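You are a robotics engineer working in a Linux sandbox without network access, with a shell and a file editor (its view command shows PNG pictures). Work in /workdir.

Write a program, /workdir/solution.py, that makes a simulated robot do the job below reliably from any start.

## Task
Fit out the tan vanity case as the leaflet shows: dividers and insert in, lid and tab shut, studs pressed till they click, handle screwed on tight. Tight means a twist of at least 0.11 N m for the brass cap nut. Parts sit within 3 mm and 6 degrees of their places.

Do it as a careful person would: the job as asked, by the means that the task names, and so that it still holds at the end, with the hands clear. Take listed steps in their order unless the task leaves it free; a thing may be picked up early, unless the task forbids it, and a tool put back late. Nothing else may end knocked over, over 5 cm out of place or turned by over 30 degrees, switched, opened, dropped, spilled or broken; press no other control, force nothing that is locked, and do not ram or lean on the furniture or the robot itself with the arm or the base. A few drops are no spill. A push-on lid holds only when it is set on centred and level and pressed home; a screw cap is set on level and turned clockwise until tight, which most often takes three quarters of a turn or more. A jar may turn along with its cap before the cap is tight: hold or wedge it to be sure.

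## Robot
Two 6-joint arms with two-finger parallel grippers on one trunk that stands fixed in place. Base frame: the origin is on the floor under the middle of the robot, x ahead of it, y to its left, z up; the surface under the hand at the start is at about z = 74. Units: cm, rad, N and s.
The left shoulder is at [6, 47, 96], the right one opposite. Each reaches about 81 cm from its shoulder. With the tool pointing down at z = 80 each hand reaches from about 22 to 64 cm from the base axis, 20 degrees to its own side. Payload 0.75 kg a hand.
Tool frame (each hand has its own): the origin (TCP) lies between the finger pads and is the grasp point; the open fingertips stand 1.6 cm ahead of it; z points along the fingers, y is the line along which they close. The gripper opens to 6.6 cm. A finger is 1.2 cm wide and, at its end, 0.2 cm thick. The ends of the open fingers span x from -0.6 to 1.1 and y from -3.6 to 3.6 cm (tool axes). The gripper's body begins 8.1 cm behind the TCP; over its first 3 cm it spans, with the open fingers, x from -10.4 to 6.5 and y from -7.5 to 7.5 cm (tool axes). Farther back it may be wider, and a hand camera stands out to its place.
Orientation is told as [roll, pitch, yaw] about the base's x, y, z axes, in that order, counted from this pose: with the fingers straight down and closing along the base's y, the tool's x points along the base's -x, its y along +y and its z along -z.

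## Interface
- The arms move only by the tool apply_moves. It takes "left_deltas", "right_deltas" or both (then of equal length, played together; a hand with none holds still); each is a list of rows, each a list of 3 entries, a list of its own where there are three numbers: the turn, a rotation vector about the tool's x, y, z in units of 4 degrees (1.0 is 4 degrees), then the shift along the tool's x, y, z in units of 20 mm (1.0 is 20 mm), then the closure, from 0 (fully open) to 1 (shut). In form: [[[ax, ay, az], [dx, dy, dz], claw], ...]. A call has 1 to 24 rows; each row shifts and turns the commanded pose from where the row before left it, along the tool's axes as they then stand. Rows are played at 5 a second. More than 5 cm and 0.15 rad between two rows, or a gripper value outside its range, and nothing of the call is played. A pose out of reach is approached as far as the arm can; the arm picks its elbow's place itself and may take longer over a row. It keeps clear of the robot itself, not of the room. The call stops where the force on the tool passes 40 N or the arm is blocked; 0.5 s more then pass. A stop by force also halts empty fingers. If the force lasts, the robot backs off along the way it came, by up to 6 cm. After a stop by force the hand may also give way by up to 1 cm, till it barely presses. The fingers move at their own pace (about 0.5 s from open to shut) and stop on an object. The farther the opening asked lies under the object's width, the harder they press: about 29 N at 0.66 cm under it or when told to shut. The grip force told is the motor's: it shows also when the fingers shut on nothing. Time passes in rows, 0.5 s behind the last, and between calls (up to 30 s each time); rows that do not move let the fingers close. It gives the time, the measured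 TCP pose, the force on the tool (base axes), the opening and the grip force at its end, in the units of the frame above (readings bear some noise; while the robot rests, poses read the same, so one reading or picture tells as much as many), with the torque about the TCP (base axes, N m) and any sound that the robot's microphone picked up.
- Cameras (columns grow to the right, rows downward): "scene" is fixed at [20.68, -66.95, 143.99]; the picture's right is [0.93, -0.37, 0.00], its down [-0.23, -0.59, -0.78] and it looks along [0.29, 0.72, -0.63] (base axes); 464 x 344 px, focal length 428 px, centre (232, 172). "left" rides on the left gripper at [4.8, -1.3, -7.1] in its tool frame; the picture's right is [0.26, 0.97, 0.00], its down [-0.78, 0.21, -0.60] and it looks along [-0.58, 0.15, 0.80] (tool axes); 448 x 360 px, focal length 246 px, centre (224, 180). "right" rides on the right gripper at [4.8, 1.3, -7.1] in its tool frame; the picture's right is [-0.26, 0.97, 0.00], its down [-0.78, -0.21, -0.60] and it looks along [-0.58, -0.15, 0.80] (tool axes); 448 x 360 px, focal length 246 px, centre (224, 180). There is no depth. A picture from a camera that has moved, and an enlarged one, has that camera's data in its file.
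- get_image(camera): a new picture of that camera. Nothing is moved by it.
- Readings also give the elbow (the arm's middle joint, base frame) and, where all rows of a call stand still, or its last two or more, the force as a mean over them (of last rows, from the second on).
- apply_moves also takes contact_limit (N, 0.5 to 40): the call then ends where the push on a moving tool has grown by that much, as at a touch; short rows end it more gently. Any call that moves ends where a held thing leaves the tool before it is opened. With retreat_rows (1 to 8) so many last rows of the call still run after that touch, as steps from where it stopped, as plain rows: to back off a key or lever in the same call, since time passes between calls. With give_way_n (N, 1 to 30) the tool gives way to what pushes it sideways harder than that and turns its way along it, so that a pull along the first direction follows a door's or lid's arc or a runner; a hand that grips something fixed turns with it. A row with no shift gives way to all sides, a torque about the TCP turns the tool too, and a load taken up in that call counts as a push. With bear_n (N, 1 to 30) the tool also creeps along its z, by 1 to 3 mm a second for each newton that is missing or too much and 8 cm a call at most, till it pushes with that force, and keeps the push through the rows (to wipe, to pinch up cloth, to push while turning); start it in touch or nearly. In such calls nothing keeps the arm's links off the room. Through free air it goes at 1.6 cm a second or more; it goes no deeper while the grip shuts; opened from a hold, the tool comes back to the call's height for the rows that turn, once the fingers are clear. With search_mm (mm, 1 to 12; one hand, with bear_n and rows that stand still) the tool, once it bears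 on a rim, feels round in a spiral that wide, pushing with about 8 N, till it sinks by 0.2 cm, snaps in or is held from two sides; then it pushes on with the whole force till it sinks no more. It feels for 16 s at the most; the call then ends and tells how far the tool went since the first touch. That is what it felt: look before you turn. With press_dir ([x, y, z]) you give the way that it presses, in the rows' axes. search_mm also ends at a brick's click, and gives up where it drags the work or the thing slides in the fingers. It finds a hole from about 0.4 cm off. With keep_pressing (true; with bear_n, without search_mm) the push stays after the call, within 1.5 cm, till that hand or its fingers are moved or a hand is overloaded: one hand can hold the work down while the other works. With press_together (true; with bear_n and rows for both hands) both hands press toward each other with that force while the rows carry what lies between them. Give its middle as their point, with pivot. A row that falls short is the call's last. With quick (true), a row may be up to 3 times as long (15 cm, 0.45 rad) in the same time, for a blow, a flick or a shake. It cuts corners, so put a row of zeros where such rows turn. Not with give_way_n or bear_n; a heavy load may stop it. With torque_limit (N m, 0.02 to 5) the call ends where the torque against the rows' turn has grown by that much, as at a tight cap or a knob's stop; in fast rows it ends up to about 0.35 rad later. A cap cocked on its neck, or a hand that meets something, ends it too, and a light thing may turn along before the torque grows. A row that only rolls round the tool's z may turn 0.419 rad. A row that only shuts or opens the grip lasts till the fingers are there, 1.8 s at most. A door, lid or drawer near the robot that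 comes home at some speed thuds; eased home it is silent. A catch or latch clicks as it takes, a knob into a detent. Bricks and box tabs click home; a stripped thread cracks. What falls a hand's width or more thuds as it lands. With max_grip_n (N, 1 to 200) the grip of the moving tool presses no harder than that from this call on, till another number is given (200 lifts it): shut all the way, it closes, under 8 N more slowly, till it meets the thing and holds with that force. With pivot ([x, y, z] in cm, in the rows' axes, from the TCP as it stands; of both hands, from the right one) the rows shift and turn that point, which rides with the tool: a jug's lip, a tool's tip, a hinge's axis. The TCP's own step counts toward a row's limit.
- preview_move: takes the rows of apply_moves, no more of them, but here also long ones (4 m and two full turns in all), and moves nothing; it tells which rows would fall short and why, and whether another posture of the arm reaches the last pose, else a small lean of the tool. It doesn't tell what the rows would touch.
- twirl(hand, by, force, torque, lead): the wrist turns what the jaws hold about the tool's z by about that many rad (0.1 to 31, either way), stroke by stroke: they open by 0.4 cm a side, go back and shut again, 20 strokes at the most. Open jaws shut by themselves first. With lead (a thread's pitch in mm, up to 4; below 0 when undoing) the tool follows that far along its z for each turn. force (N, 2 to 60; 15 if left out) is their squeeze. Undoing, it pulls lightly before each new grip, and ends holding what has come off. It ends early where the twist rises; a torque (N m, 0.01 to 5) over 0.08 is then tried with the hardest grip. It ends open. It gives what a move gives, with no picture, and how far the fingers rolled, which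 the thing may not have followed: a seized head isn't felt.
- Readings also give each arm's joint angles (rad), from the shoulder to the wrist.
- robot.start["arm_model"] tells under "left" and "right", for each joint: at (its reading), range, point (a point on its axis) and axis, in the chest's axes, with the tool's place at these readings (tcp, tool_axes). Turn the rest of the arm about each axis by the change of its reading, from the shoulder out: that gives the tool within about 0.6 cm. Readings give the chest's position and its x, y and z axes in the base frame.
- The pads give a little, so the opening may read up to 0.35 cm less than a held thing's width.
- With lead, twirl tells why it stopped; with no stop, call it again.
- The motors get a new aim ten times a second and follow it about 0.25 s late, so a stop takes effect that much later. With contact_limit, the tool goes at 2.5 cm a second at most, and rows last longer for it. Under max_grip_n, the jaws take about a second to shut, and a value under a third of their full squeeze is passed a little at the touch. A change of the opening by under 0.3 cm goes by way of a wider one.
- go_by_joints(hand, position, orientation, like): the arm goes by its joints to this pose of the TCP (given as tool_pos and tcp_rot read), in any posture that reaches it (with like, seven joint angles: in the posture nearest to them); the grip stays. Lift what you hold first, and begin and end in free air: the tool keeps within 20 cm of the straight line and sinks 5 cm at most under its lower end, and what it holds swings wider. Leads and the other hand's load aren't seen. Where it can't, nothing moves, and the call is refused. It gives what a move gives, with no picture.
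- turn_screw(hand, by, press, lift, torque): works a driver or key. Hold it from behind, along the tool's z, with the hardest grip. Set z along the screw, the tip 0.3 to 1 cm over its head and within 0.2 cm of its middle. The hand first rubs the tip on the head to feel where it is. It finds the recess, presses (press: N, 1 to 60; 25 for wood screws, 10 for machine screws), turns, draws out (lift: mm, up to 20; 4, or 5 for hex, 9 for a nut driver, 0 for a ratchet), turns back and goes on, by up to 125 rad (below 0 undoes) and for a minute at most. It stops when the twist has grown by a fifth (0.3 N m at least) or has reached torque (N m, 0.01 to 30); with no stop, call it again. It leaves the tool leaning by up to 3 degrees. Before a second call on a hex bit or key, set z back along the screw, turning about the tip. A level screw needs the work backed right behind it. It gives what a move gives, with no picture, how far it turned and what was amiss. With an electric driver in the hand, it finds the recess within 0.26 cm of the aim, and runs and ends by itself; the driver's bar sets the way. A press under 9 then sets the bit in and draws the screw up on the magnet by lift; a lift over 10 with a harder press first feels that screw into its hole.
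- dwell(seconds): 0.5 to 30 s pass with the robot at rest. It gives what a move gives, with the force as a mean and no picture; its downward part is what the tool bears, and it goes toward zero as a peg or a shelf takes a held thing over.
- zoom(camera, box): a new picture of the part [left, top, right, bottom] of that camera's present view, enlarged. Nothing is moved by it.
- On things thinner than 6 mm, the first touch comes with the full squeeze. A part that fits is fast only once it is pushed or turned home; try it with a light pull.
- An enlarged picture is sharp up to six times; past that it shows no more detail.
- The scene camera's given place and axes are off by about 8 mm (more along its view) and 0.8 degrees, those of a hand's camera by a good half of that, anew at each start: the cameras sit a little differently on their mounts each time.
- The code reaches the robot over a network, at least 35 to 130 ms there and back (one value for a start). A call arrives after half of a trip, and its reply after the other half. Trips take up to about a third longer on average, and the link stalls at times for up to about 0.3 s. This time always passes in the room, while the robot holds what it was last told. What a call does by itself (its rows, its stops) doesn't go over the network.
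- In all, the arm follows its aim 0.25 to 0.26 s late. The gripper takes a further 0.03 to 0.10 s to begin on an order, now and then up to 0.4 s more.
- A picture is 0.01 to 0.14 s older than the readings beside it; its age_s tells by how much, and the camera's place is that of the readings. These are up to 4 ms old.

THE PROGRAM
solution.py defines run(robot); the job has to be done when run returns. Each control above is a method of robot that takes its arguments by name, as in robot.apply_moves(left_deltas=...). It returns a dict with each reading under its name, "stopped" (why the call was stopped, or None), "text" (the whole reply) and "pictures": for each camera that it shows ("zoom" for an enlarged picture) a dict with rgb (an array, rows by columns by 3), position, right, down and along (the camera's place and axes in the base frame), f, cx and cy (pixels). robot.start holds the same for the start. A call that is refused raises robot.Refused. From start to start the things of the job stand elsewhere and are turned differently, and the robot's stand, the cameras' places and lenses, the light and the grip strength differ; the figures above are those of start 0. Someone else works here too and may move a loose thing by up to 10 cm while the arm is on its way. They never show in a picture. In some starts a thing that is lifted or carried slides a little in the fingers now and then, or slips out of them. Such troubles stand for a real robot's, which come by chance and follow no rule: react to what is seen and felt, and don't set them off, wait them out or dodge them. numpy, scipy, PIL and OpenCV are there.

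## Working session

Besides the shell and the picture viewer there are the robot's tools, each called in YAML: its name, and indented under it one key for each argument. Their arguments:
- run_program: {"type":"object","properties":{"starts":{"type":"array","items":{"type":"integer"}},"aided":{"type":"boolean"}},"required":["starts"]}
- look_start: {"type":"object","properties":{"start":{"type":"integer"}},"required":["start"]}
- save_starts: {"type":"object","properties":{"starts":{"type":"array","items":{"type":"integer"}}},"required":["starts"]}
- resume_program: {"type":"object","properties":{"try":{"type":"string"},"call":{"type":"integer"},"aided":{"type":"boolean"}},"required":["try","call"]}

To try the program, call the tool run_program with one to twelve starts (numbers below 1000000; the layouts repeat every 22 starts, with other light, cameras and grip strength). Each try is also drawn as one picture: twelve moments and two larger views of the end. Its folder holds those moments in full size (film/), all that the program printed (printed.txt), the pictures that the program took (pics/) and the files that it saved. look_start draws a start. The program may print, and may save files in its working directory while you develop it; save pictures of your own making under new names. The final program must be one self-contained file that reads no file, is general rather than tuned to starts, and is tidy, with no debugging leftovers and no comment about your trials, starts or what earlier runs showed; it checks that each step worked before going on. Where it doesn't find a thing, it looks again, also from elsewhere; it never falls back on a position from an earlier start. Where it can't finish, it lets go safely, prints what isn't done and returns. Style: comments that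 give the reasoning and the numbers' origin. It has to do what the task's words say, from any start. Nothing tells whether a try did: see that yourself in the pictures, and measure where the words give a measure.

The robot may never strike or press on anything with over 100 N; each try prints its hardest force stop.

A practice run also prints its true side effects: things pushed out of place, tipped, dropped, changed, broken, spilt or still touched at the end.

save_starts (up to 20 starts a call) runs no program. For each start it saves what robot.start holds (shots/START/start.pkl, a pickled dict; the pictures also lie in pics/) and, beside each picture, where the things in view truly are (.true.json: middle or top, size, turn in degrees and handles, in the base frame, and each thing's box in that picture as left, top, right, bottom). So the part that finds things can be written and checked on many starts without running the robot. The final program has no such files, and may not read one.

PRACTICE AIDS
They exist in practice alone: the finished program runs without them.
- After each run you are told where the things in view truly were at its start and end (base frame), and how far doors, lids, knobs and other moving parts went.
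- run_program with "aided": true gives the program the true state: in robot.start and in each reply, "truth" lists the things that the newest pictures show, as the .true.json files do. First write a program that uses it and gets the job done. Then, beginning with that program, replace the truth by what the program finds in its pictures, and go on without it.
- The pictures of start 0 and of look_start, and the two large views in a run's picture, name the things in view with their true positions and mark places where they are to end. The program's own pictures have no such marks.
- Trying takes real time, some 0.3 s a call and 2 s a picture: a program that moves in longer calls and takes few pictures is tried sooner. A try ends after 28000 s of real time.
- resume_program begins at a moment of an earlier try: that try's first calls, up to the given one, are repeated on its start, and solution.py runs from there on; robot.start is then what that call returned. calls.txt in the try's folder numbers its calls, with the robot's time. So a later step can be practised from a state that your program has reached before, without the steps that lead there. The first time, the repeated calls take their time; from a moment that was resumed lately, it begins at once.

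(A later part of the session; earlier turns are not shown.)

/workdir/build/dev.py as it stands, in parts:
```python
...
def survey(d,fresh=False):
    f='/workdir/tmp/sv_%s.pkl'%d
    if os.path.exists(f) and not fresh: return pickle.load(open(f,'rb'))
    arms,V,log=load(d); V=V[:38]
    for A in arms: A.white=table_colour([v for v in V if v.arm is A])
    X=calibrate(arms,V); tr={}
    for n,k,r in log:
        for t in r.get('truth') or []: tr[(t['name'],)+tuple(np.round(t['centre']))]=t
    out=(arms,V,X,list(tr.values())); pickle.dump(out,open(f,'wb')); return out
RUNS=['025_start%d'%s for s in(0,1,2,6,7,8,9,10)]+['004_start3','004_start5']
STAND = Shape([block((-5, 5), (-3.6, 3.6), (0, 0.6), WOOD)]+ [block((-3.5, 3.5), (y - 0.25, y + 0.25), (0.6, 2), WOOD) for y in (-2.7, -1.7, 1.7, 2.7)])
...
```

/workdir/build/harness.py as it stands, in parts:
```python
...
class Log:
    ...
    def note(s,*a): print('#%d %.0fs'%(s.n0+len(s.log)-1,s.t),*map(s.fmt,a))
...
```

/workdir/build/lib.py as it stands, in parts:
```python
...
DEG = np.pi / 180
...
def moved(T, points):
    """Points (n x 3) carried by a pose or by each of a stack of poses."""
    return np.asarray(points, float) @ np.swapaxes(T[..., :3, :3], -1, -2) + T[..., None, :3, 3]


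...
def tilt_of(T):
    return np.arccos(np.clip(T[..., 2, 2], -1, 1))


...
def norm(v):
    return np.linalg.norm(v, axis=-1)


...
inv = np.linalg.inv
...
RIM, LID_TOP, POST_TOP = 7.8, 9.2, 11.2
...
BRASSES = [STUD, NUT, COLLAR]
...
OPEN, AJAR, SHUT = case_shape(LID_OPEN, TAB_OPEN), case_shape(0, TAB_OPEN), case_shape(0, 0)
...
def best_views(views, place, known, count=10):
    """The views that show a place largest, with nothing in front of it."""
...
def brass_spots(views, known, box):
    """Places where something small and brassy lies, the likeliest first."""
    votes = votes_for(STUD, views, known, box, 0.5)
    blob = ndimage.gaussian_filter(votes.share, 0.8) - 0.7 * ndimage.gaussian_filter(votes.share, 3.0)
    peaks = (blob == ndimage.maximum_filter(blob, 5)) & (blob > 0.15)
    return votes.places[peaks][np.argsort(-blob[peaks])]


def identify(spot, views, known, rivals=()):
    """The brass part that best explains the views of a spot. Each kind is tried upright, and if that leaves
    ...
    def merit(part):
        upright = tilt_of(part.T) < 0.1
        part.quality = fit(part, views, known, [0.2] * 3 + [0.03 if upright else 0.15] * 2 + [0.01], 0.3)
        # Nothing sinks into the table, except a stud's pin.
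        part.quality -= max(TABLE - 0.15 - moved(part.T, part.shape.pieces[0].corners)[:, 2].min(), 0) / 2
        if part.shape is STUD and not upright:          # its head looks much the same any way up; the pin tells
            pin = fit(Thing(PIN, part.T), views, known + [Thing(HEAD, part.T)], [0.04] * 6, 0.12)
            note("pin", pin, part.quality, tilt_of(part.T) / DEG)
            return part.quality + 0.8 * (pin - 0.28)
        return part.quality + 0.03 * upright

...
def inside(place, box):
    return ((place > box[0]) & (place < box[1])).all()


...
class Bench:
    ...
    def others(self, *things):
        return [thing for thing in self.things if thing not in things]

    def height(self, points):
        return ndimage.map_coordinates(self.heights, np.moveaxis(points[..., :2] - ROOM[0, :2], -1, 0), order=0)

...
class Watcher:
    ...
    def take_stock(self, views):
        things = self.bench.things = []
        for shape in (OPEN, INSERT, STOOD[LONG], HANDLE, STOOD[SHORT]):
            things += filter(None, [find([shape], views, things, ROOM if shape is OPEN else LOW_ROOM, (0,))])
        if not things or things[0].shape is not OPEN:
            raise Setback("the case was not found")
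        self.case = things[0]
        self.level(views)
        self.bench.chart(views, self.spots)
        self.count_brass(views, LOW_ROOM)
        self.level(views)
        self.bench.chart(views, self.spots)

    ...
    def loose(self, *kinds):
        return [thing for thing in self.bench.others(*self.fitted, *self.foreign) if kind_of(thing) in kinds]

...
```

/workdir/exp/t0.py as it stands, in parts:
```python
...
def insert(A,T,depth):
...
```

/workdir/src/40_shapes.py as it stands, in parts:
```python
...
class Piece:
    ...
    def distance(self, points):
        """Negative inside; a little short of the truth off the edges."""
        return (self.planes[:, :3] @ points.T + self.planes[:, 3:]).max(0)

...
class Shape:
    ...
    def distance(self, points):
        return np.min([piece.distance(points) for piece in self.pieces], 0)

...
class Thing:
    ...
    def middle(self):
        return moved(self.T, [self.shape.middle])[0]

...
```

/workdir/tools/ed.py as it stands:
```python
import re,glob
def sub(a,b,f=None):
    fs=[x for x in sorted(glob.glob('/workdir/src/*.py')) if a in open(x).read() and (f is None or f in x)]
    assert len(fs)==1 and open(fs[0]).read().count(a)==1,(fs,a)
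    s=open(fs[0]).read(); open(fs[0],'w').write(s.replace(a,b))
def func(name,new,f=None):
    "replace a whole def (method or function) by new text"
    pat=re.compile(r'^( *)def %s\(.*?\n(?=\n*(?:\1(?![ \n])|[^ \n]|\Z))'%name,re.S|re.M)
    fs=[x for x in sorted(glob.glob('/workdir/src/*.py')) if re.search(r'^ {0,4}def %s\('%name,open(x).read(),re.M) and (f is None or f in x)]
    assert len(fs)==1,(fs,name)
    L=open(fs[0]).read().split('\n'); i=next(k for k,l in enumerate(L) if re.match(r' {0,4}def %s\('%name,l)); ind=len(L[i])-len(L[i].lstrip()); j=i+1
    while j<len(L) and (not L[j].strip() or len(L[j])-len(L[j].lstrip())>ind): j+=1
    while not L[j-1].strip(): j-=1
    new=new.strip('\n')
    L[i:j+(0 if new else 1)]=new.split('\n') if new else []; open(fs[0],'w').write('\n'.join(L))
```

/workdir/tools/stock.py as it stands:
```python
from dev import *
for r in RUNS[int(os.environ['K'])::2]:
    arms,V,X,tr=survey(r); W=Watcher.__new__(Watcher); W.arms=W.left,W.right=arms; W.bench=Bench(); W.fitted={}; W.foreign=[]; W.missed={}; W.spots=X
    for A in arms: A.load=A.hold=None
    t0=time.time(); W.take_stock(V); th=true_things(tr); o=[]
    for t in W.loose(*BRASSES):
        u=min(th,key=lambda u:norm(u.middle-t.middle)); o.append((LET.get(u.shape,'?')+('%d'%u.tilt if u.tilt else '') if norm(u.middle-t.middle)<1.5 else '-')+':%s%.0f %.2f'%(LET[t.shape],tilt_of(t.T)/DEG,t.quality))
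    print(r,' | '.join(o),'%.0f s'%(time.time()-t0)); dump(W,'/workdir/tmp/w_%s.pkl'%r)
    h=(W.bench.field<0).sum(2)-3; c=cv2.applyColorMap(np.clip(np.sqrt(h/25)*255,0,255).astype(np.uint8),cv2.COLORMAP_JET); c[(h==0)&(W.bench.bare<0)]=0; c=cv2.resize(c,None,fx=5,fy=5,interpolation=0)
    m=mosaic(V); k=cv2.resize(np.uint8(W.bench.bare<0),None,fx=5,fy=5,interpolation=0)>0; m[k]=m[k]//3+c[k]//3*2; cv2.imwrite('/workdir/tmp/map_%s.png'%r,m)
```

```bash
cd /workdir; cat src/75_case*
```

```text
# ---------------------------------------------------------------- the case itself

# The open case is pinched by a wall, above the ribs of the grooves, or else by the edge of its lid.
CASE_GRIPS = [(0.5, pinches([(x, -5.22, 6.3) for x in (0, -2, 2, -5, 5)], (0, 180), SLANTS, 1.0)),
              (0.5, pinches([(x, y, 6.3) for x in (-8.7, 8.7) for y in (0.5, -1, -3)], (90, 270), SLANTS, 1.0)),
              (1.4, hinged(HINGE, LID_OPEN) @ pose(rx(np.pi / 2), [0, -4.7, 8.5])
               @ pinches([(-3.2, 0, 0), (3.2, 0, 0)], (0, 180), SLANTS[:5], 1.0))]
BALANCE = np.array([0, 2.5, 7])       # the open case's centre of mass, reckoned from its shape
CARRY = 4.5                           # the case is carried this high: over the handle, which stands 3 cm
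# The case weighs about 6 N. The shoulder's motor stalls with it where the wrist's reach and 0.4 of the case's
# add up to 75 cm.
MOST_BURDEN = 72
CASE_SKIN = np.vstack([OPEN.skin, CASE_FLOOR])
TAB_GRIP = np.array([0, -5.74, 6.7])  # the middle of the tab's straight sides
LID_LEANS = [(-10, 35), (10, 45), (-25, 15), (0, 10), (-30, -10)]


def lid_arcs(lid=LID_OPEN, tab=TAB_OPEN):
    """Ways, in the case's frame, for fingertips that hold the tab by its sides and lead the lid shut.
    The tab turns between them, so the hand's own lean at the start and at the end is free."""
    share = np.linspace(0, 1, 13)
    places = [moved(hinged(HINGE, lid * (1 - s)) @ hinged(TAB_HINGE, min(tab + s * lid, 100 * DEG)), [TAB_GRIP])[0]
              for s in share]                               # the tab's hinge stops at 100 degrees
    return np.array([pose(rx((first + (last - first) * share) * DEG) @ rz(heading * DEG) @ DOWN, places)
                     for heading in (90, 270) for first, last in LID_LEANS])


def tab_sweeps():
    """Ways for shut fingertips that fold the tab down and push it onto its stud. They lean away from the
    case by more than they taper, so that only their ends touch."""
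    places = [(0, y, z) for y, z in ((-8.4, 11.5), (-8.3, 9), (-8.0, 7.6), (-7.5, 6.3), (-7.0, 5.6), (-5.9, 5.6))]
    return np.array([pose(rx(lean * DEG) @ ry(side * DEG) @ rz(heading * DEG) @ DOWN, places)
                     for heading, lean in ((0, 29), (90, 29), (180, 29), (270, 29)) for side in (0, -20, 20)])


TAB_SWEEPS = tab_sweeps()
# All that the left hand must do at the case. Each task is a choice of ways, each way a run of poses.
PLUMB = pose(rz(np.array([0, 90, 180, 270]) * DEG) @ DOWN)[:, None]
TASKS = ([lid_arcs()[:, ::4], TAB_SWEEPS[:, ::5]]
         + [pose(rx(5 * DEG), [(0, 0, 5), (0, 0, 14)]) @ PLUMB[::2], pose(p=[(0, 0, 4), (0, 0, 14)]) @ PLUMB[3:]]
         + [pose(p=[(*at, 13)]) @ PLUMB[::2] for at in HOLES + POSTS + POSTS])


class CaseHandler(Handler):
    """Moves the case within reach and shuts it."""

    def awkwardness(self, T):
        """How hard the job would be with the case at each of the poses T."""
        cost = np.zeros(len(T))
        for task in TASKS[::-1]:
            able = cost < 30
            if able.any():
                cost[able] += strain(self.left.solve(T[able, None, None] @ task)).max(2).min(1) / 2
        # The hand's body needs room round the case, and more in front of the tab.
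        halo = moved(T, [*ring(1, 20, sides=12) * [15, 12, 1], (0, -14, 10), (0, -18, 16)])
        return cost + ((3 - self.bench.distance(halo, [])) ** 2).sum(1) / 4

    def barring(self, part, T):
        """How much harder a loose part would be to take with the case at each of the poses T."""
        arms = [self.left] if kind_of(part) in STOOD else self.arms
        choices = [(cost + 1.5 * (arm is self.right), moved(part.T @ G, np.vstack([HAND, FINGER])))
                   for arm in arms for cost, G, _ in zip(*self.grips(arm, part, self.bench.others(part, self.case)))]
        if not choices:
            return 0.0
        costs, hands = map(np.array, zip(*choices))
        bulk = OPEN_BULK if kind_of(part) in (LONG, SHORT, INSERT) else BULK
        free = [Thing(bulk, place).distance(hands, 1.0).min(1) > 0.8 for place in T]
        return np.where(free, costs - costs.min(), 15).min(1)

    def case_move(self):
        """The best place for the case, the grip, its width and the parts that are in the way, or None."""
        arm, case, bench = self.left, self.case, self.bench
        x, y, heading = np.mgrid[26:58:2.0, 2:44:2.0, 0:360:12].reshape(3, -1)
        T = pose(rz(heading * DEG), np.c_[x, y, np.full(len(x), case.T[2, 3])])
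        T = T[abs(norm(T[:, :2, 3] - arm.shoulder[:2]) - 42) < 11]
        T = np.vstack([[case.T], T[bench.bareness(moved(T, BODY.skin)).min(1) > 1]])
        cost, crowding = self.awkwardness(T) + 0.03 * norm((T - case.T)[:, :3, 3]), {}
        price = {part: 6 if part.shape is INSERT else 2.5 for part in self.loose(HANDLE, INSERT, *BRASSES)}
        for thing in bench.others(case):
            room = np.r_[4, thing.distance(moved(T[1:], CASE_SKIN), 4.0).min(1)]
            crowding[thing] = room < (1.8 if thing.shape in BRASSES else 1.2)
            cost += np.where(crowding[thing], price.get(thing, np.inf), 0.15 * (4 - room) ** 2)
        places = np.r_[0, 1 + np.argsort(cost[1:])[:500]]
        cost = cost[places] + sum(self.barring(part, T[places]) * ~crowding[part][places] / 2
                                  for part in self.loose(*GRIPS))
        widths = np.concatenate([np.full(len(G), width) for width, G in CASE_GRIPS])
        G = np.vstack([G for _, G in CASE_GRIPS])
        # The case would swing about the line between the fingers, the more the farther its mass is beside it.
        swing = np.cross(BALANCE - G[:, :3, 3], G[:, :3, 1])[:, 2]
        own = (swing / 2.5) ** 2 + 2 * (widths > 1) + (tilt_of(G @ pose(DOWN)) / 0.6) ** 2
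        own += self.visit(arm, case.T @ G, 3.2, bench.things, 0) + np.maximum(self.burden(case.T, G) - MOST_BURDEN, 0) / 3
        G, widths, own = G[np.isfinite(own)], widths[np.isfinite(own)], own[np.isfinite(own)]
        if not len(G):
            return None
        total = cost[:, None] + own / 2 + strain(arm.solve(T[places, None] @ G))
        total[~(self.burden(shift(z=CARRY) @ T[places, None], G) < MOST_BURDEN)] = np.inf
        lowest, best = cost[0] - 1, None                    # moving must be worth the trouble
        for k, g in zip(*np.unravel_index(np.argsort(total, axis=None)[:250], total.shape)):
            if total[k, g] + 0.5 >= lowest:
                break
            way, crossed = self.case_way(T[places[k]], G[g])
            blockers = [part for part in price if crowding[part][places[k]]]
            crossed = [part for part in crossed if part not in blockers]
            if way is not None and total[k, g] + sum(map(price.get, crossed)) < lowest:
                lowest = total[k, g] + sum(map(price.get, crossed))
                best = T[places[k]], G[g], widths[g], blockers + crossed
        note("case move", cost[0], lowest, best and Thing(OPEN, best[0]), best and best[1][:3, 3], *(best[3] if best else []))
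        return best

    def burden(self, T, G):
        """A measure of the load on the shoulder with the case at the poses T, held at G."""
        lever = norm((moved(T, [BALANCE])[..., 0, :] - self.left.shoulder)[..., :2])
        return self.left.reach(np.nan_to_num(self.left.solve(T @ G), nan=0.8)) + 0.4 * lever

    def case_way(self, goal, G):
        """Poses that take the case to a goal, or None, and the loose parts that lie in that way. The case is
        drawn nearer till the arm can lift it, and then carried level, just over the small parts."""
        arm, movable = self.left, self.loose(HANDLE, INSERT, *BRASSES)
        inward, share = unit((arm.shoulder - self.case.middle) * [1, 1, 0]), np.linspace(0, 1, 25)
        best = None, []
        for veer in (0, 0.6, -0.6):
            drag = pose(p=np.outer(np.arange(16), rz(veer) @ inward)) @ self.case.T
            drag = drag[:1 + (self.burden(shift(z=CARRY) @ drag, G) > MOST_BURDEN).sum()]
            ends = shift(z=CARRY) @ np.array([drag[-1], goal])
            q, step = arm.solve(ends @ G), (ends[1] - ends[0])[:3, 3]
            if np.isnan(q).any() or veer and len(drag) == 1:
                continue
            # It turns the way round that the last joint allows.
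            spin = yaw_of(inv(ends[0]) @ ends[1])
            spin += 2 * np.pi * np.round((np.diff(q[:, 5] - q[:, 0])[0] - spin) / (2 * np.pi))
            for bow, rise, late in itertools.product((0, 4, -4), (0, 3), (1, 2.5, 0.5)):
                bend = np.outer(np.sqrt(np.sin(np.pi * share)), bow * unit(np.cross(UP, step)) + rise * UP)
                T = pose(rz(spin * share ** late) @ ends[0, :3, :3], ends[0, :3, 3] + np.outer(share, step) + bend)
                if self.burden(T, G).max() > MOST_BURDEN + 1.5 or not abs(np.diff(arm.solve(T @ G), axis=0)).max() < 1:
                    continue
                # It hangs 8 degrees askew, so its far edge is up to 2 cm lower than planned.
                skin = moved(np.vstack([shift(z=0.7) @ drag[1:], shift(z=-1.0) @ T[2:]]), CASE_SKIN)
                if self.bench.distance(skin, self.bench.others(self.case, *movable)).min() > 0.4:
                    crossed = [part for part in movable if part.distance(skin, 0.5).min() < 0.3]
                    if best[0] is None or len(crossed) < len(best[1]):
                        best = (drag, T), crossed
                    if not crossed:
                        return best
        return best

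    def bring_case(self):
        """Stand the case where the left hand can do all that follows with its fingers pointing down."""
        arm, move = self.left, self.case_move()
        if move is None:
            return
        goal, G, width, blockers = move
        drag, _ = self.case_way(goal, G)[0]
        for part in filter(None, map(self.confirm, blockers)):
            self.relay(part, [Thing(OPEN, T) for T in (drag[-1], *between(drag[-1], goal, 8))])
        self.find_case()
        way, _ = self.case_way(goal, G)
        if way is None:
            raise Setback("the case's way is not clear")
        drag, carry = [arm.solve(T @ G) for T in way]
        self.pick(arm, self.case, G, width + 2.2, width)
        try:
            arm.play(arm.aims_along(np.vstack([drag, carry[0]]), 0.6, fine=True))
            arm.glide(arm.tip(carry[0]))                # makes up for the sag under the load
            arm.play(arm.aims_along(carry, 0.9, fine=True))
        finally:
            self.lower_case()
        self.find_case()
        if self.awkwardness(self.case.T[None])[0] > self.awkwardness(goal[None])[0] + 4:
            raise Setback("the case did not get to its place")

    def lower_case(self):
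        arm = self.left
        T = arm.tip() @ arm.hold
        T = pose(rz(yaw_of(T)), [*T[:2, 3], self.case.T[2, 3]]) @ inv(arm.hold)
        for _ in range(3):            # as the table takes the load over, the arm springs up again
            arm.glide(shift(z=-0.1) @ T, 0.4)
            note("down", arm.tip()[:3, 3] - T[:3, 3], arm.reply["left_force"])
            if arm.tip()[2, 3] < T[2, 3] + 0.2:
                break
        self.let_go(arm)
        self.put_case(T @ arm.hold)

    def easiest(self, ways, opening, things):
        """Of ways in the case's frame, the one that the left hand follows most easily, in the base frame."""
        T = self.case.T @ ways
        cost = self.bench.effort(self.left, T, opening, things).max(1) + 0.1 * np.arange(len(T)) / len(T)
        cost += strain(self.left.solve(T[:, 0] @ shift(z=-HOVER)))
        cost[abs(np.diff(self.left.solve(T), axis=1)).max((1, 2), initial=0) > 1] = np.inf
        if np.isinf(cost.min()):
            raise Setback("the left hand can't get at the case")
        note("way", cost.argmin(), cost.min())
        return T[cost.argmin()]

    def read_case(self):
        """Look at the case and tell the angles at which its lid and tab stand."""
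        before, base = self.case.shape, hinged(HINGE, LID_OPEN * (self.case.shape is OPEN))
        self.bench.things.append(Thing(OPEN_BULK, self.case.T))       # the hand keeps clear of a lid that may be up
        try:
            views = self.bench.inspect(self.use(self.left), Thing(TAB, self.case.T @ base @ hinged(TAB_HINGE, 1)), 2, 30)
        finally:
            self.bench.things.pop()
        if before is not OPEN:
            trials = [Thing(shape, self.case.T) for shape in (OPEN, TABLESS)]
            scores = [fit(trial, views, self.bench.others(self.case), [0.6, 0.6, *STILL[2:5], 0.08], 1.2) for trial in trials]
            note("read case", np.array(scores), trials[1])
            if max(scores) < SEEN:
                self.find_case()
                raise Setback("the case has moved")
            self.put_case(trials[np.argmax(scores)].T)

        def swung(shape, base, hinge, angles):
            trials = [Thing(shape, base @ hinged(hinge, angle * DEG)) for angle in angles]
            scores = [fit(trial, views, known, [0.1, 0.15, 0.15, 0.3 / shape.radius, 0.01, 0.01], 0.5) for trial in trials]
            note("swung", np.array(scores))
            known.append(trials[np.argmax(scores)])
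            return -turn_vector((inv(base) @ known[-1].T)[:3, :3])[0]

        known = [Thing(BODY, self.case.T)]
        lid = swung(BARE_LID, self.case.T, HINGE, (0, 102, 96, 90, 84, 78, 72, 66))
        tab = swung(TAB, self.case.T @ hinged(HINGE, lid), TAB_HINGE, range(0, 101, 14))
        note("angles", lid / DEG, tab / DEG)
        self.case.shape = OPEN if lid > 0.5 else AJAR if tab > 0.1 else SHUT
        return lid, tab

    def shut_lid(self, again):
        arm = self.use(self.left)
        if self.case.shape is OPEN:
            self.find_case()
        angles = self.read_case()
        if self.case.shape is not OPEN:
            return
        arc = self.easiest(lid_arcs(*angles), 4.6, self.bench.others(self.case, *self.fitted))
        arm.opening = 4.8
        self.bench.go(arm, arc[0] @ shift(z=-HOVER))
        arm.glide(arc[0], 0.8)
        arm.settle(arc[0], 0.12, 4)
        try:
            # A light grip lets the tab turn between the fingers.
            if not 2.4 < arm.grip(0, max_grip_n=5) < 3.2:
                raise Setback("the fingers missed the tab")
            self.case.shape = AJAR
            arm.play(arm.aims_along(arm.solve(arc), 0.6, fine=True))
            note("lid", arm.gap, arm.tip()[:3, 3] - arc[-1, :3, 3])
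            arm.glide(shift(z=-1.0) @ arc[-1], 0.3)
        finally:
            arm.grip(4.6, max_grip_n=200)
        arm.glide(arm.tip() @ shift(z=-HOVER), 0.8)
        self.read_case()
        if self.case.shape is OPEN:
            raise Setback("the lid is still open")

    def shut_tab(self, again):
        arm = self.use(self.left)
        if again:
            self.find_case()
        sweep = self.easiest(TAB_SWEEPS, 0, self.bench.others(self.case, *self.fitted) + [Thing(TABLESS, self.case.T)])
        arm.opening, arm.heard = 0, ""
        self.bench.go(arm, sweep[0])
        arm.play(arm.aims_along(arm.solve(sweep[:-1]), 0.5, fine=True))
        arm.settle(sweep[-2], 0.15, 3)
        for T in between(sweep[-2], sweep[-1], 0.25)[1:]:
            if "click" not in arm.heard:
                arm.nudge(T)
                note("tab", moved(inv(self.case.T), [arm.tip()[:3, 3]]))
        clicked = "click" in arm.heard
        arm.glide(sweep[-3] @ shift(z=-HOVER), 0.8)
        self.case.shape = SHUT
        self.read_case()
        if not (clicked or again and self.case.shape is SHUT):
            raise Setback("the tab did not click")
        self.case.shape = SHUT
```

```bash
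cd /workdir; cat src/80_job*
```

```text
# ---------------------------------------------------------------- the job

FLOOR, RIBS = 0.5, 5.0                # heights in the case: of its floor, and of the tops of the grooves' ribs
SEATS = {LONG: FLOOR, SHORT: FLOOR, INSERT: FLOOR + 4.4, STUD: LID_TOP - 0.6, COLLAR: LID_TOP,
         HANDLE: LID_TOP + 0.7, NUT: LID_TOP + 1.1}
# Dividers are let go once their grooves guide them, before the hand meets the lid or the other divider.
RELEASES = {LONG: RIBS - 1.2, SHORT: FLOOR + 0.9, INSERT: SEATS[INSERT]}
# A pin or post finds its hole from about 1 mm off. After two misses the next tries are made that far aside.
PROBES = [(0, 0), (0, 0)] + [(0.11 * np.cos(a), 0.11 * np.sin(a)) for a in np.array([0, 180, 90, 270]) * DEG]
THREAD, PITCH = 12 * np.pi, 0.1 / (2 * np.pi)       # a nut reaches its seat after six turns of 1 mm
TWIST_TEST = (10, 10)
TIGHT = 0.15                          # N m: the 0.11 asked for, and the scatter of the reading


class Job(CaseHandler):
    """The leaflet's steps."""

    def look_down(self):
        """Views past the held part, by which its hold is measured."""
        arm = self.left
        views = [snap(arm)]
        if arm.load.shape in BRASSES:
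            views.append(snap(arm, moved(arm.tip(), [(0.5, 0, 0.5)])[0], 7))
        self.check_hold(arm, views[-1])
        return views

    def hover(self, seats, height, aside=0.0):
        """Bring the held part over the easiest of its seats in the case. With the hand standing aside,
        the camera sees past the part. Measures part and case, and returns that seat."""
        arm, part = self.left, self.left.load
        for _ in range(2):
            low = self.case.T @ seats @ inv(arm.hold)
            high = shift(z=height) @ low @ shift(-aside)
            cost = sum(self.bench.effort(arm, T, arm.gap + 1, self.bench.others(part)) for T in (low, high))
            cost += 0.2 * np.nan_to_num(abs(arm.solve(high) - arm.q).max(1))
            if np.isinf(cost.min()):
                self.put_aside(arm)
                raise Setback("the %s can't be brought to its place as it was held" % NAMES[part.shape])
            self.bench.go(arm, high[cost.argmin()])
            seat, views = seats[cost.argmin()], self.look_down()
            # The insert fills the whole picture; for it, the last look at the case must do.
            if part.shape is INSERT or self.case_shows(views, [0.15, 0.15, 0.04, 0.002, 0.002, 0.008], 0.4):
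                return turned_to(seat, (inv(self.case.T) @ part.T)[:3, 1]) if part.shape in BRASSES else seat
            self.find_case()
        raise Setback("the case doesn't show where it should")

    def held_height(self):
        """How high in the case the held part's underside is."""
        return (inv(self.case.T) @ self.left.tip() @ self.left.hold)[2, 3]

    def work_down(self, stops, wiggle):
        """Lead the held part through poses in the case, circling by wiggle so that it slips off an edge.
        Each mm that it lags behind costs 1.5 N, so that is checked after each cm. Tells whether it arrived."""
        arm = self.left
        stops = [arm.tip() @ arm.hold] + [self.case.T @ stop for stop in stops]
        T = np.vstack([between(a, b, 0.25)[1:] for a, b in zip(stops, stops[1:])])
        angle = 1.3 * np.arange(len(T) - 1)
        T[:-1, :2, 3] += wiggle * np.c_[np.cos(angle), np.sin(angle)]
        path = arm.solve(T @ inv(arm.hold))
        if np.isnan(path).any():
            raise Setback("out of the left arm's reach")
        for piece in np.array_split(path, -(-len(path) // 4)):
            arm.play(arm.aims_along(piece, 0.3, fine=True))
            lag = (arm.tip() - arm.tip(piece[-1]))[2, 3]
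            if lag > 0.55:
                arm.press(0, 2)
                break
        note("worked", lag, gap_between(stops[-1], arm.tip() @ arm.hold) * [10, 10, 10, 57, 57, 57], arm.reply["left_force"])
        return lag < 0.4

    def offset(self, part, seat):
        """Look how a part sits: how far its middle is from where it belongs, and how far it is turned."""
        views = self.bench.inspect(self.use(self.left), part, 2, 24 if part.shape.radius > 2 else 14)
        if not self.case_shows(views):
            relative = inv(self.case.T) @ part.T
            self.find_case()
            part.T = self.case.T @ relative
            views = self.bench.inspect(self.left, part, 2, 20)
        trials = [Thing(part.shape, T) for T in between(self.case.T @ seat, part.T, 0.8)]
        for trial in trials:
            trial.quality = fit(trial, views, self.bench.others(part), [0.15, 0.15, 0.4, 0.04, 0.04, 0.02], 0.5)
        best = max(trials, key=lambda trial: trial.quality + 0.05 * (trial is trials[0]))
        part.T, part.quality = best.T, best.quality
        error = inv(self.case.T @ seat) @ part.T
        way = moved(error, [part.shape.middle])[0] - part.shape.middle
        note("sits", np.array([t.quality for t in trials]), way * 10, tilt_of(error) / DEG, part)
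        if part.quality < 0.28:
            self.bench.things.remove(part)
            self.missed[part.shape], self.placed = self.case.middle, None
            raise Setback("the %s is not in its place" % NAMES[part.shape])
        return way, tilt_of(error)

    def push_home(self, place, force):
        """Press with shut fingertips on a place in the case."""
        arm = self.left
        ways = pose(rx(np.array([0, 8, 15]) * DEG), place)[:, None, None] @ PLUMB
        T = self.easiest(shift(z=0.5) @ ways.reshape(-1, 1, 4, 4), 0, self.bench.others(*self.loose(*NAMES)) + [self.case])[0]
        arm.opening = 0
        self.bench.go(arm, T @ shift(z=-HOVER - max(RIM - place[2], 0)))
        arm.glide(T, 0.8)
        arm.settle(T, 0.06)
        arm.glide(shift(z=-0.8) @ T, 0.3)
        arm.press(force)
        note("pushed", moved(inv(self.case.T), [arm.tip()[:3, 3]]) - place)
        arm.glide(T @ shift(z=-HOVER - max(RIM - place[2], 0)), 1.0)

    def place(self, seat):
        """Note that the held part is at its seat, and no longer goes with the hand."""
        arm = self.left
        self.placed, arm.load.T, arm.load = (arm.load, seat), arm.tip() @ arm.hold, None

    def accept(self, force=0):
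        """Make sure that the part just placed sits right. One that stands proud is pressed home, and so is a stud
        that has not been heard to snap in, or has popped out again."""
        part, seat = self.placed
        for attempt in range(4):
            way, lean = self.offset(part, seat)
            fast = part.shape is not STUD or self.left.heard.rfind("snap") > self.left.heard.rfind("pop") or attempt == 3
            if norm(way) < 0.22 and lean < 5 * DEG and fast:          # the task allows 3 mm and 6 degrees
                self.fitted[part], self.placed = seat, None
                return self.put_case(self.case.T)
            if not force or attempt == 3 or norm(way[:2]) > 0.35 or lean > 12 * DEG:
                self.placed = None
                raise Setback("the %s doesn't sit in its place" % NAMES[part.shape])
            top = [1.0 * (part.shape is LONG), 0, part.shape.corners[:, 2].max()]
            self.push_home(moved(inv(self.case.T) @ part.T, [top])[0], force + 3 * attempt)

    def lower_inside(self, kind):
        """Lower a divider or the insert into the case. It has only a millimetre or two to spare, so it goes in
        askew: one end dips in well clear of the wall and is laid against it, and then the other end can't catch."""
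        arm = self.left
        # Holding the long divider, the hand's rail would meet the open lid, so it leans away from it.
        lowest = pose(rx(4 * DEG * (kind is LONG)), RELEASES[kind] * UP)
        seats = lowest @ pose(rz(np.pi / 2 * (kind is SHORT))) @ likenesses(kind)
        if not arm.load:
            self.fetch(kind, seats)
        low = self.hover(seats, RIM + 1.8 - RELEASES[kind])
        seat = shift(z=RIM - RELEASES[kind]) @ low
        side = np.array([1.0, 1.0 * (kind is INSERT), 0])             # the end or corner that leads, in the part
        side *= np.sign((seat[:3, :3] @ side)[1] - 1e-6) * -1         # toward the front: the hand tips from the lid
        askew = seat @ pose(turn(0.5 * np.cross(UP, side / kind.corners.max(0))))
        dip = 0.5 * abs(side).sum()
        start = self.case.T @ shift(z=dip + 0.4) @ askew @ shift(*-0.25 * side) @ inv(arm.hold)
        arm.glide(start)
        arm.settle(start, 0.08)
        entry = [shift(z=dip - 0.6) @ askew @ shift(*aside * side) for aside in (-0.25, 0.2)]
        going = self.work_down(entry + [shift(z=-0.7) @ seat @ shift(*0.1 * side), shift(z=-1.3) @ seat], 0)
        self.look_down()
        # The hand steadies itself just over the ribs, where a divider must find its grooves.
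        for height in [RIBS + 0.3, RIBS - 1.2] * (kind in STOOD) + [RELEASES[kind]] * (kind is not LONG):
            stop = shift(z=height - RIM) @ seat
            going = going and (self.work_down([stop], 0) or self.work_down([stop], 0.25))
            if going and height > RIBS:
                arm.settle(self.case.T @ stop @ inv(arm.hold), 0.08, 3)
        self.look_down()
        if self.held_height() > max(RIBS - 0.4, SEATS[kind] + 1.5) or tilt_of(arm.load.T) > 9 * DEG:
            arm.glide(shift(z=RIM + 2.5 - self.held_height()) @ arm.tip())
            raise Setback("the %s caught on the way in" % NAMES[kind])
        self.place(shift(z=SEATS[kind]) @ inv(lowest) @ low)
        self.let_go(arm)

    def fit_inside(self, kind, again):
        if not self.placed:
            if again:
                self.find_case()
            self.lower_inside(kind)
        self.accept(8)

    def seen_height(self):
        """The held part's height in the case by sight. A push bends the arm by more than its readings show."""
        case = Thing(self.case.shape, self.case.T)
        quality = fit(case, self.look_down(), self.bench.others(self.case), [0.15, 0.15, 0.25, 0.005, 0.005, 0.008], 0.4)
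        note("seen", quality, gap_between(self.case.T, case.T) * [10, 10, 10, 57, 57, 57], (inv(case.T) @ self.left.load.T)[:3, 3])
        return (inv(case.T) @ self.left.load.T)[2, 3] if quality > SEEN else self.held_height() + 0.1

    def mate(self, at, entry, sure):
        """Start the held part on a post or in a hole, whose mouth it meets at the height entry. It has
        found it if it sinks by sure. Sliding about would drag the case along, so the hand pecks.
        Returns the part's seat."""
        arm, kind = self.left, self.left.load.shape
        for probe in PROBES:
            seat = self.hover(shift(*at, entry) @ likenesses(kind), 1.5, 1.2 * (kind is not HANDLE))
            T = shift(*probe) @ self.case.T @ seat @ inv(arm.hold)
            arm.play(arm.aims_along(arm.line(shift(z=0.5) @ T, shift(z=1.2) @ T), 0.5, fine=True))
            arm.heard = ""
            arm.dip(T, sure + 0.5)
            note("peck", self.held_height() - entry, gap_between(T, arm.tip()) * [10, 10, 10, 57, 57, 57], arm.reply["left_force"])
            if "snap" in arm.heard or self.seen_height() < entry - sure:
                return pose(seat[:3, :3], (*at, SEATS[kind]))
            arm.glide(shift(z=1.5) @ T)
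        raise Setback("the %s did not find its place" % NAMES[kind])

    def fit_stud(self, at, again):
        arm = self.left
        if not self.placed:
            if not arm.load:
                self.fetch(STUD, shift(*at, LID_TOP) @ likenesses(STUD), 50 * DEG)
            seat = self.mate(at, LID_TOP, 0.22)
            for force in (8, 15):
                if "snap" not in arm.heard:
                    arm.press(force)
                    note("press", force, self.held_height() - SEATS[STUD], arm.reply["left_force"])
            self.place(seat)
            self.let_go(arm)
        self.accept(18)

    def fit_on_posts(self, kind, at, again):
        """Slip a collar over a post, or the handle over both."""
        if not self.placed:
            if not self.left.load:
                self.fetch(kind, shift(*at, SEATS[kind] + 0.5) @ likenesses(kind))
            seat = self.mate(at, POST_TOP, 0.25)
            if not self.work_down([shift(z=0.1) @ seat], 0):
                self.work_down([shift(z=0.1) @ seat], 0.2)
            self.place(seat)
            self.let_go(self.left)
        self.accept()

    def nut_grip(self, axis, heading):
        """Where the fingertips hold a nut on its post: near its foot, and with the last joint's axis through it."""
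        height = SEATS[NUT] + 0.5 + PITCH * max(THREAD - self.wound, 0)
        return pose(rz(heading) @ DOWN, moved(self.case.T, [(*axis, height)])[0]) @ shift(0.3)

    def regrip_nut(self, axis, q6):
        """Open, turn the last joint back to q6 and take the nut again."""
        arm = self.left
        arm.press(0, 1)
        arm.grip(2.6)
        arm.spin(q6 - arm.q[5], 0.41)
        arm.settle(self.nut_grip(axis, yaw_of(arm.tip() @ pose(DOWN))), 0.07, 4)
        if not 1.35 < arm.grip(0) < 1.95:
            raise Setback("the fingers missed the cap nut")

    def fit_nut(self, at, again):
        arm = self.left
        if self.placed:
            way, lean = self.offset(*self.placed)
            if norm(way[:2]) > 0.3 or lean > 10 * DEG:
                self.placed = None
                raise Setback("the cap nut is not on its post")
            T = self.easiest(inv(self.case.T) @ self.nut_grip(at, np.arange(6.0))[:, None], 2.6, [self.case])[0]
            arm.opening = 2.6
            self.bench.go(arm, T @ shift(z=-HOVER))
            arm.glide(T)
            self.regrip_nut(at, 2.75)
        else:
            if not arm.load:
                self.fetch(NUT, shift(*at, POST_TOP) @ likenesses(NUT), 1 * DEG)
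            self.place(self.mate(at, POST_TOP, 0.13))
            self.wound = 0
        # Lowering the last joint's angle turns the nut clockwise.
        for _ in range(10):
            before = arm.q[5]
            free = arm.spin(-np.clip(THREAD + 0.3 - self.wound, 0.1, max(before + 2.75, 0.1)), 0.4, torque_limit=0.08)
            self.wound += before - arm.q[5]
            note("stroke", self.wound, arm.gap, arm.reply["left_torque"], moved(inv(self.case.T), [arm.tip()[:3, 3]]))
            if self.wound > THREAD - 0.3:
                break
            self.regrip_nut(at, 2.75)
        # The case would turn along, so the hand bears down on it.
        for force in TWIST_TEST:
            self.regrip_nut(at, max(arm.q[5], -1.5))
            arm.press(force)
            twists = []
            for _ in range(7):
                arm.spin(-0.07, 0.08)
                twists.append(arm.reply["left_torque"] @ -arm.command[:3, 2])
            note("twists", force, np.array(twists), arm.gap, arm.reply["left_force"])
        self.let_go(arm)
        self.accept()

    def recover(self):
        """After a setback, free any hand that holds nothing, or nothing that it can go on with."""
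        for arm in self.arms:
            part = arm.load
            if part is self.case:
                self.lower_case()
            elif part and arm.gap < GRIPS[part.shape][0] - (0.28 if part.shape in STOOD else 0.5):
                self.bench.things.remove(part)
                self.missed[part.shape], arm.load = arm.tip()[:3, 3], None
            elif not part and self.bench.distance(arm.tip()[None, :3, 3], self.bench.things) < 1.5:
                self.let_go(arm)

    def empty_hands(self):
        """Leave whatever a hand holds on the table, and take both hands clear."""
        self.recover()
        for arm in self.arms:
            if arm.load:
                self.put_aside(arm)
        for arm in self.arms:
            self.use(arm)

    def steps(self):
        yield "the survey", lambda again: self.survey()
        yield "standing the case within reach", lambda again: self.bring_case()
        for kind in (LONG, SHORT, INSERT):
            yield "the " + NAMES[kind], partial(self.fit_inside, kind)
        yield "the lid", self.shut_lid
        yield "the tab", self.shut_tab
        for number, at in enumerate(HOLES, 1):
            yield "stud %d" % number, partial(self.fit_stud, at)
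        for number, at in enumerate(POSTS, 1):
            yield "collar %d" % number, partial(self.fit_on_posts, COLLAR, at)
        yield "the handle", partial(self.fit_on_posts, HANDLE, (0, 0))
        for number, at in enumerate(POSTS, 1):
            yield "cap nut %d" % number, partial(self.fit_nut, at)

    def attempt(self, name, step, tries=4):
        for number in range(tries):
            try:
                if number:
                    self.recover()
                step(again=number > 0)
                return True
            except Setback as setback:
                print("%s: %s" % (name, setback))
        return False


def run(robot):
    job = Job(robot)
    steps = list(job.steps())
    while steps and job.attempt(*steps[0]):
        del steps[0]
    job.attempt("clearing the hands", lambda again: job.empty_hands())
    print("Not done: " + ", ".join(name for name, _ in steps) if steps else "The case is fitted out.")
```

```bash
cd /workdir; python - <<'E'
import sys; sys.path.insert(0,'/workdir/tools')
from ed import *
sub('''            note("pin", pin, part.quality, tilt_of(part.T) / DEG)\n''','')
func('count_brass','''
    def may_lie_at(self, spot):
        """A loose part rests on something. What is brassy within tall clutter is a picture on a leaflet, and what
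        is brassy on the case, other than on top of its shut lid, is one of its own fittings."""
        x, y, z = moved(inv(self.case.T), [spot])[0]
        if abs(x) < 9 and abs(y) < 5.5 or z > 3 and self.case.distance(spot[None]) < 2:
            return z > LID_TOP and z < LID_TOP + 5 and self.case.shape is not OPEN
        support = min([z - 1] + [thing.distance(spot[None])[0] for thing in self.bench.things])
        return support < 1.8 and self.bench.height(spot[None]) < 6

    def count_brass(self, views, box):
        """List anew the loose brass parts within a box."""
        old = [part for part in self.loose(*BRASSES)
               if inside(part.middle, box) and best_views(views, part.middle, self.bench.others(part))]
        things, tried = self.bench.others(*old), []
        self.bench.things = things
        for _ in range(2):            # of two parts that touch, the second shows once the first is known
            for spot in filter(self.may_lie_at, brass_spots(views, things, box)[:24]):
                if all(norm(spot - other) > 1.2 for other in tried) and all(t.distance(spot[None]) > 0.2 for t in things):
                    tried.append(spot)
                    rivals = [part for part in old if norm(part.middle - spot) < 1.2 and part not in things]
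                    part = identify(spot, best_views(views, spot, things), things, rivals)
                    part.troubles = max([0] + [rival.troubles for rival in rivals])
                    if part.quality > 0.3 and all(thing.distance(part.middle[None]) > 0.2 for thing in things):
                        things.append(part)
''')
E
tools/mk; cat src/40_shapes.py | sed -n 1,152p | grep -n "def \|class " ; cd build; sed -i "s/V=V\[:38\]/V=[v for v in V[:38] if v.f<300]/; s/+\['004_start3','004_start5'\]/+['004_start3','004_start5','031_start4','031_start11']/" dev.py; (K=0 python - <../tools/stock.py > ../tmp/b0 2>&1 &  K=1 python - <../tools/stock.py > ../tmp/b1 2>&1; wait); cat ../tmp/b0 ../tmp/b1
```

```text
9:class Piece:
12:    def __init__(self, corners, material):
26:    def distance(self, points):
30:    def hit(self, origin, rays):
38:class Shape:
42:    def __init__(self, pieces, lines=(), core=None):
56:    def distance(self, points):
59:    def layer(self, inner, outer, count):
66:    def plus(self, other, T=np.eye(4)):
72:class Thing:
77:    def __init__(self, shape, T):
81:    def middle(self):
84:    def distance(self, points, far=3.0):
93:def cast(origin, rays, things):
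108:def thinned(points, count):
117:def dots(a, b, spacing=0.5):
122:def block(x, y, z, material, bevel=0.0):
130:def ring(radius, z, x=0.0, y=0.0, sides=24):
135:def turned(profile, material, x=0.0, y=0.0, sides=24):
140:def dome(radius, foot, top):
144:def frame(x, y, z):
148:def tray(x, y, z, wall, floor, material, bevel=0.0):
025_start0 -:N86 0.50 | -:N89 0.42 | N:N0 0.92 | C:C1 0.59 | N87:N85 0.77 | C:C1 0.60 | S:S174 0.73 | S:S1 0.76 | S:S178 0.73 | S:S179 0.71 49 s
025_start2 -:N88 0.39 | -:N1 0.38 | C:C1 0.62 | C:C2 0.62 | N:N2 0.87 | N:N2 0.83 | S:S174 0.69 | S:S176 0.59 | S:S168 0.62 | S90:S152 0.47 57 s
025_start7 -:N83 0.46 | -:N84 0.40 | N:N1 0.85 | N:N2 0.84 | C:C1 0.57 | C38:C40 0.62 | S:S175 0.66 | S:S169 0.70 | S:S178 0.72 | S:S177 0.68 61 s
025_start9 -:N1 0.31 | -:N1 0.37 | C:C2 0.69 | N:N1 0.81 | N:N2 0.86 | C:C1 0.56 | S:S175 0.66 | S:S175 0.71 | S:S172 0.68 | S:S173 0.68 39 s
004_start3 N:N0 0.90 | N:N0 0.87 | C:C1 0.57 | -:N87 0.41 | -:N89 0.39 | C:C1 0.63 | S:S1 0.75 | S:S177 0.69 | S:S177 0.69 | S:S172 0.70 40 s
031_start4 C:C2 0.69 | N:N0 0.88 | -:N88 0.42 | N:N0 0.81 | -:S2 0.41 | C:C1 0.68 | S:S1 0.74 | S:S1 0.76 | S:S177 0.73 | S:S0 0.80 | -:N89 0.48 40 s
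025_start1 C:C2 0.68 | -:N2 0.40 | -:N84 0.49 | N:N1 0.82 | C:C2 0.61 | N87:N86 0.71 | S:S178 0.70 | S:S1 0.79 | S:S165 0.62 58 s
025_start6 -:N87 0.49 | N:N1 0.85 | N:N1 0.87 | -:N87 0.49 | S:S177 0.74 | C:C1 0.60 | S:S1 0.78 | C:C0 0.63 | S:S174 0.72 | S:S177 0.74 | -:C50 0.36 | -:S2 0.30 | -:C45 0.32 71 s
025_start8 -:N92 0.51 | N:N0 0.90 | -:N90 0.53 | N:N0 0.86 | C:C1 0.68 | C:C1 0.63 | S:S0 0.71 | S:S180 0.75 | S:S178 0.75 | S:S178 0.74 45 s
025_start10 N:N1 0.86 | N:N0 0.82 | -:N88 0.49 | -:N88 0.51 | C:C1 0.67 | C:C1 0.66 | S:S1 0.79 | S:S1 0.80 | S:S1 0.75 | S:S1 0.76 38 s
004_start5 C:C2 0.66 | C:C1 0.59 | N:N1 0.90 | -:N83 0.45 | N:N0 0.83 | -:N86 0.40 | S:S164 0.64 | S:S173 0.68 | S:S164 0.66 | S:S178 0.70 39 s
031_start11 -:N2 0.42 | -:N2 0.42 | C:C2 0.62 | N1:N1 0.80 | N:N1 0.83 | S1:S161 0.61 | S:S175 0.65 | S163:S7 0.75 | C:C1 0.63 | S1:S179 0.70 40 s
```

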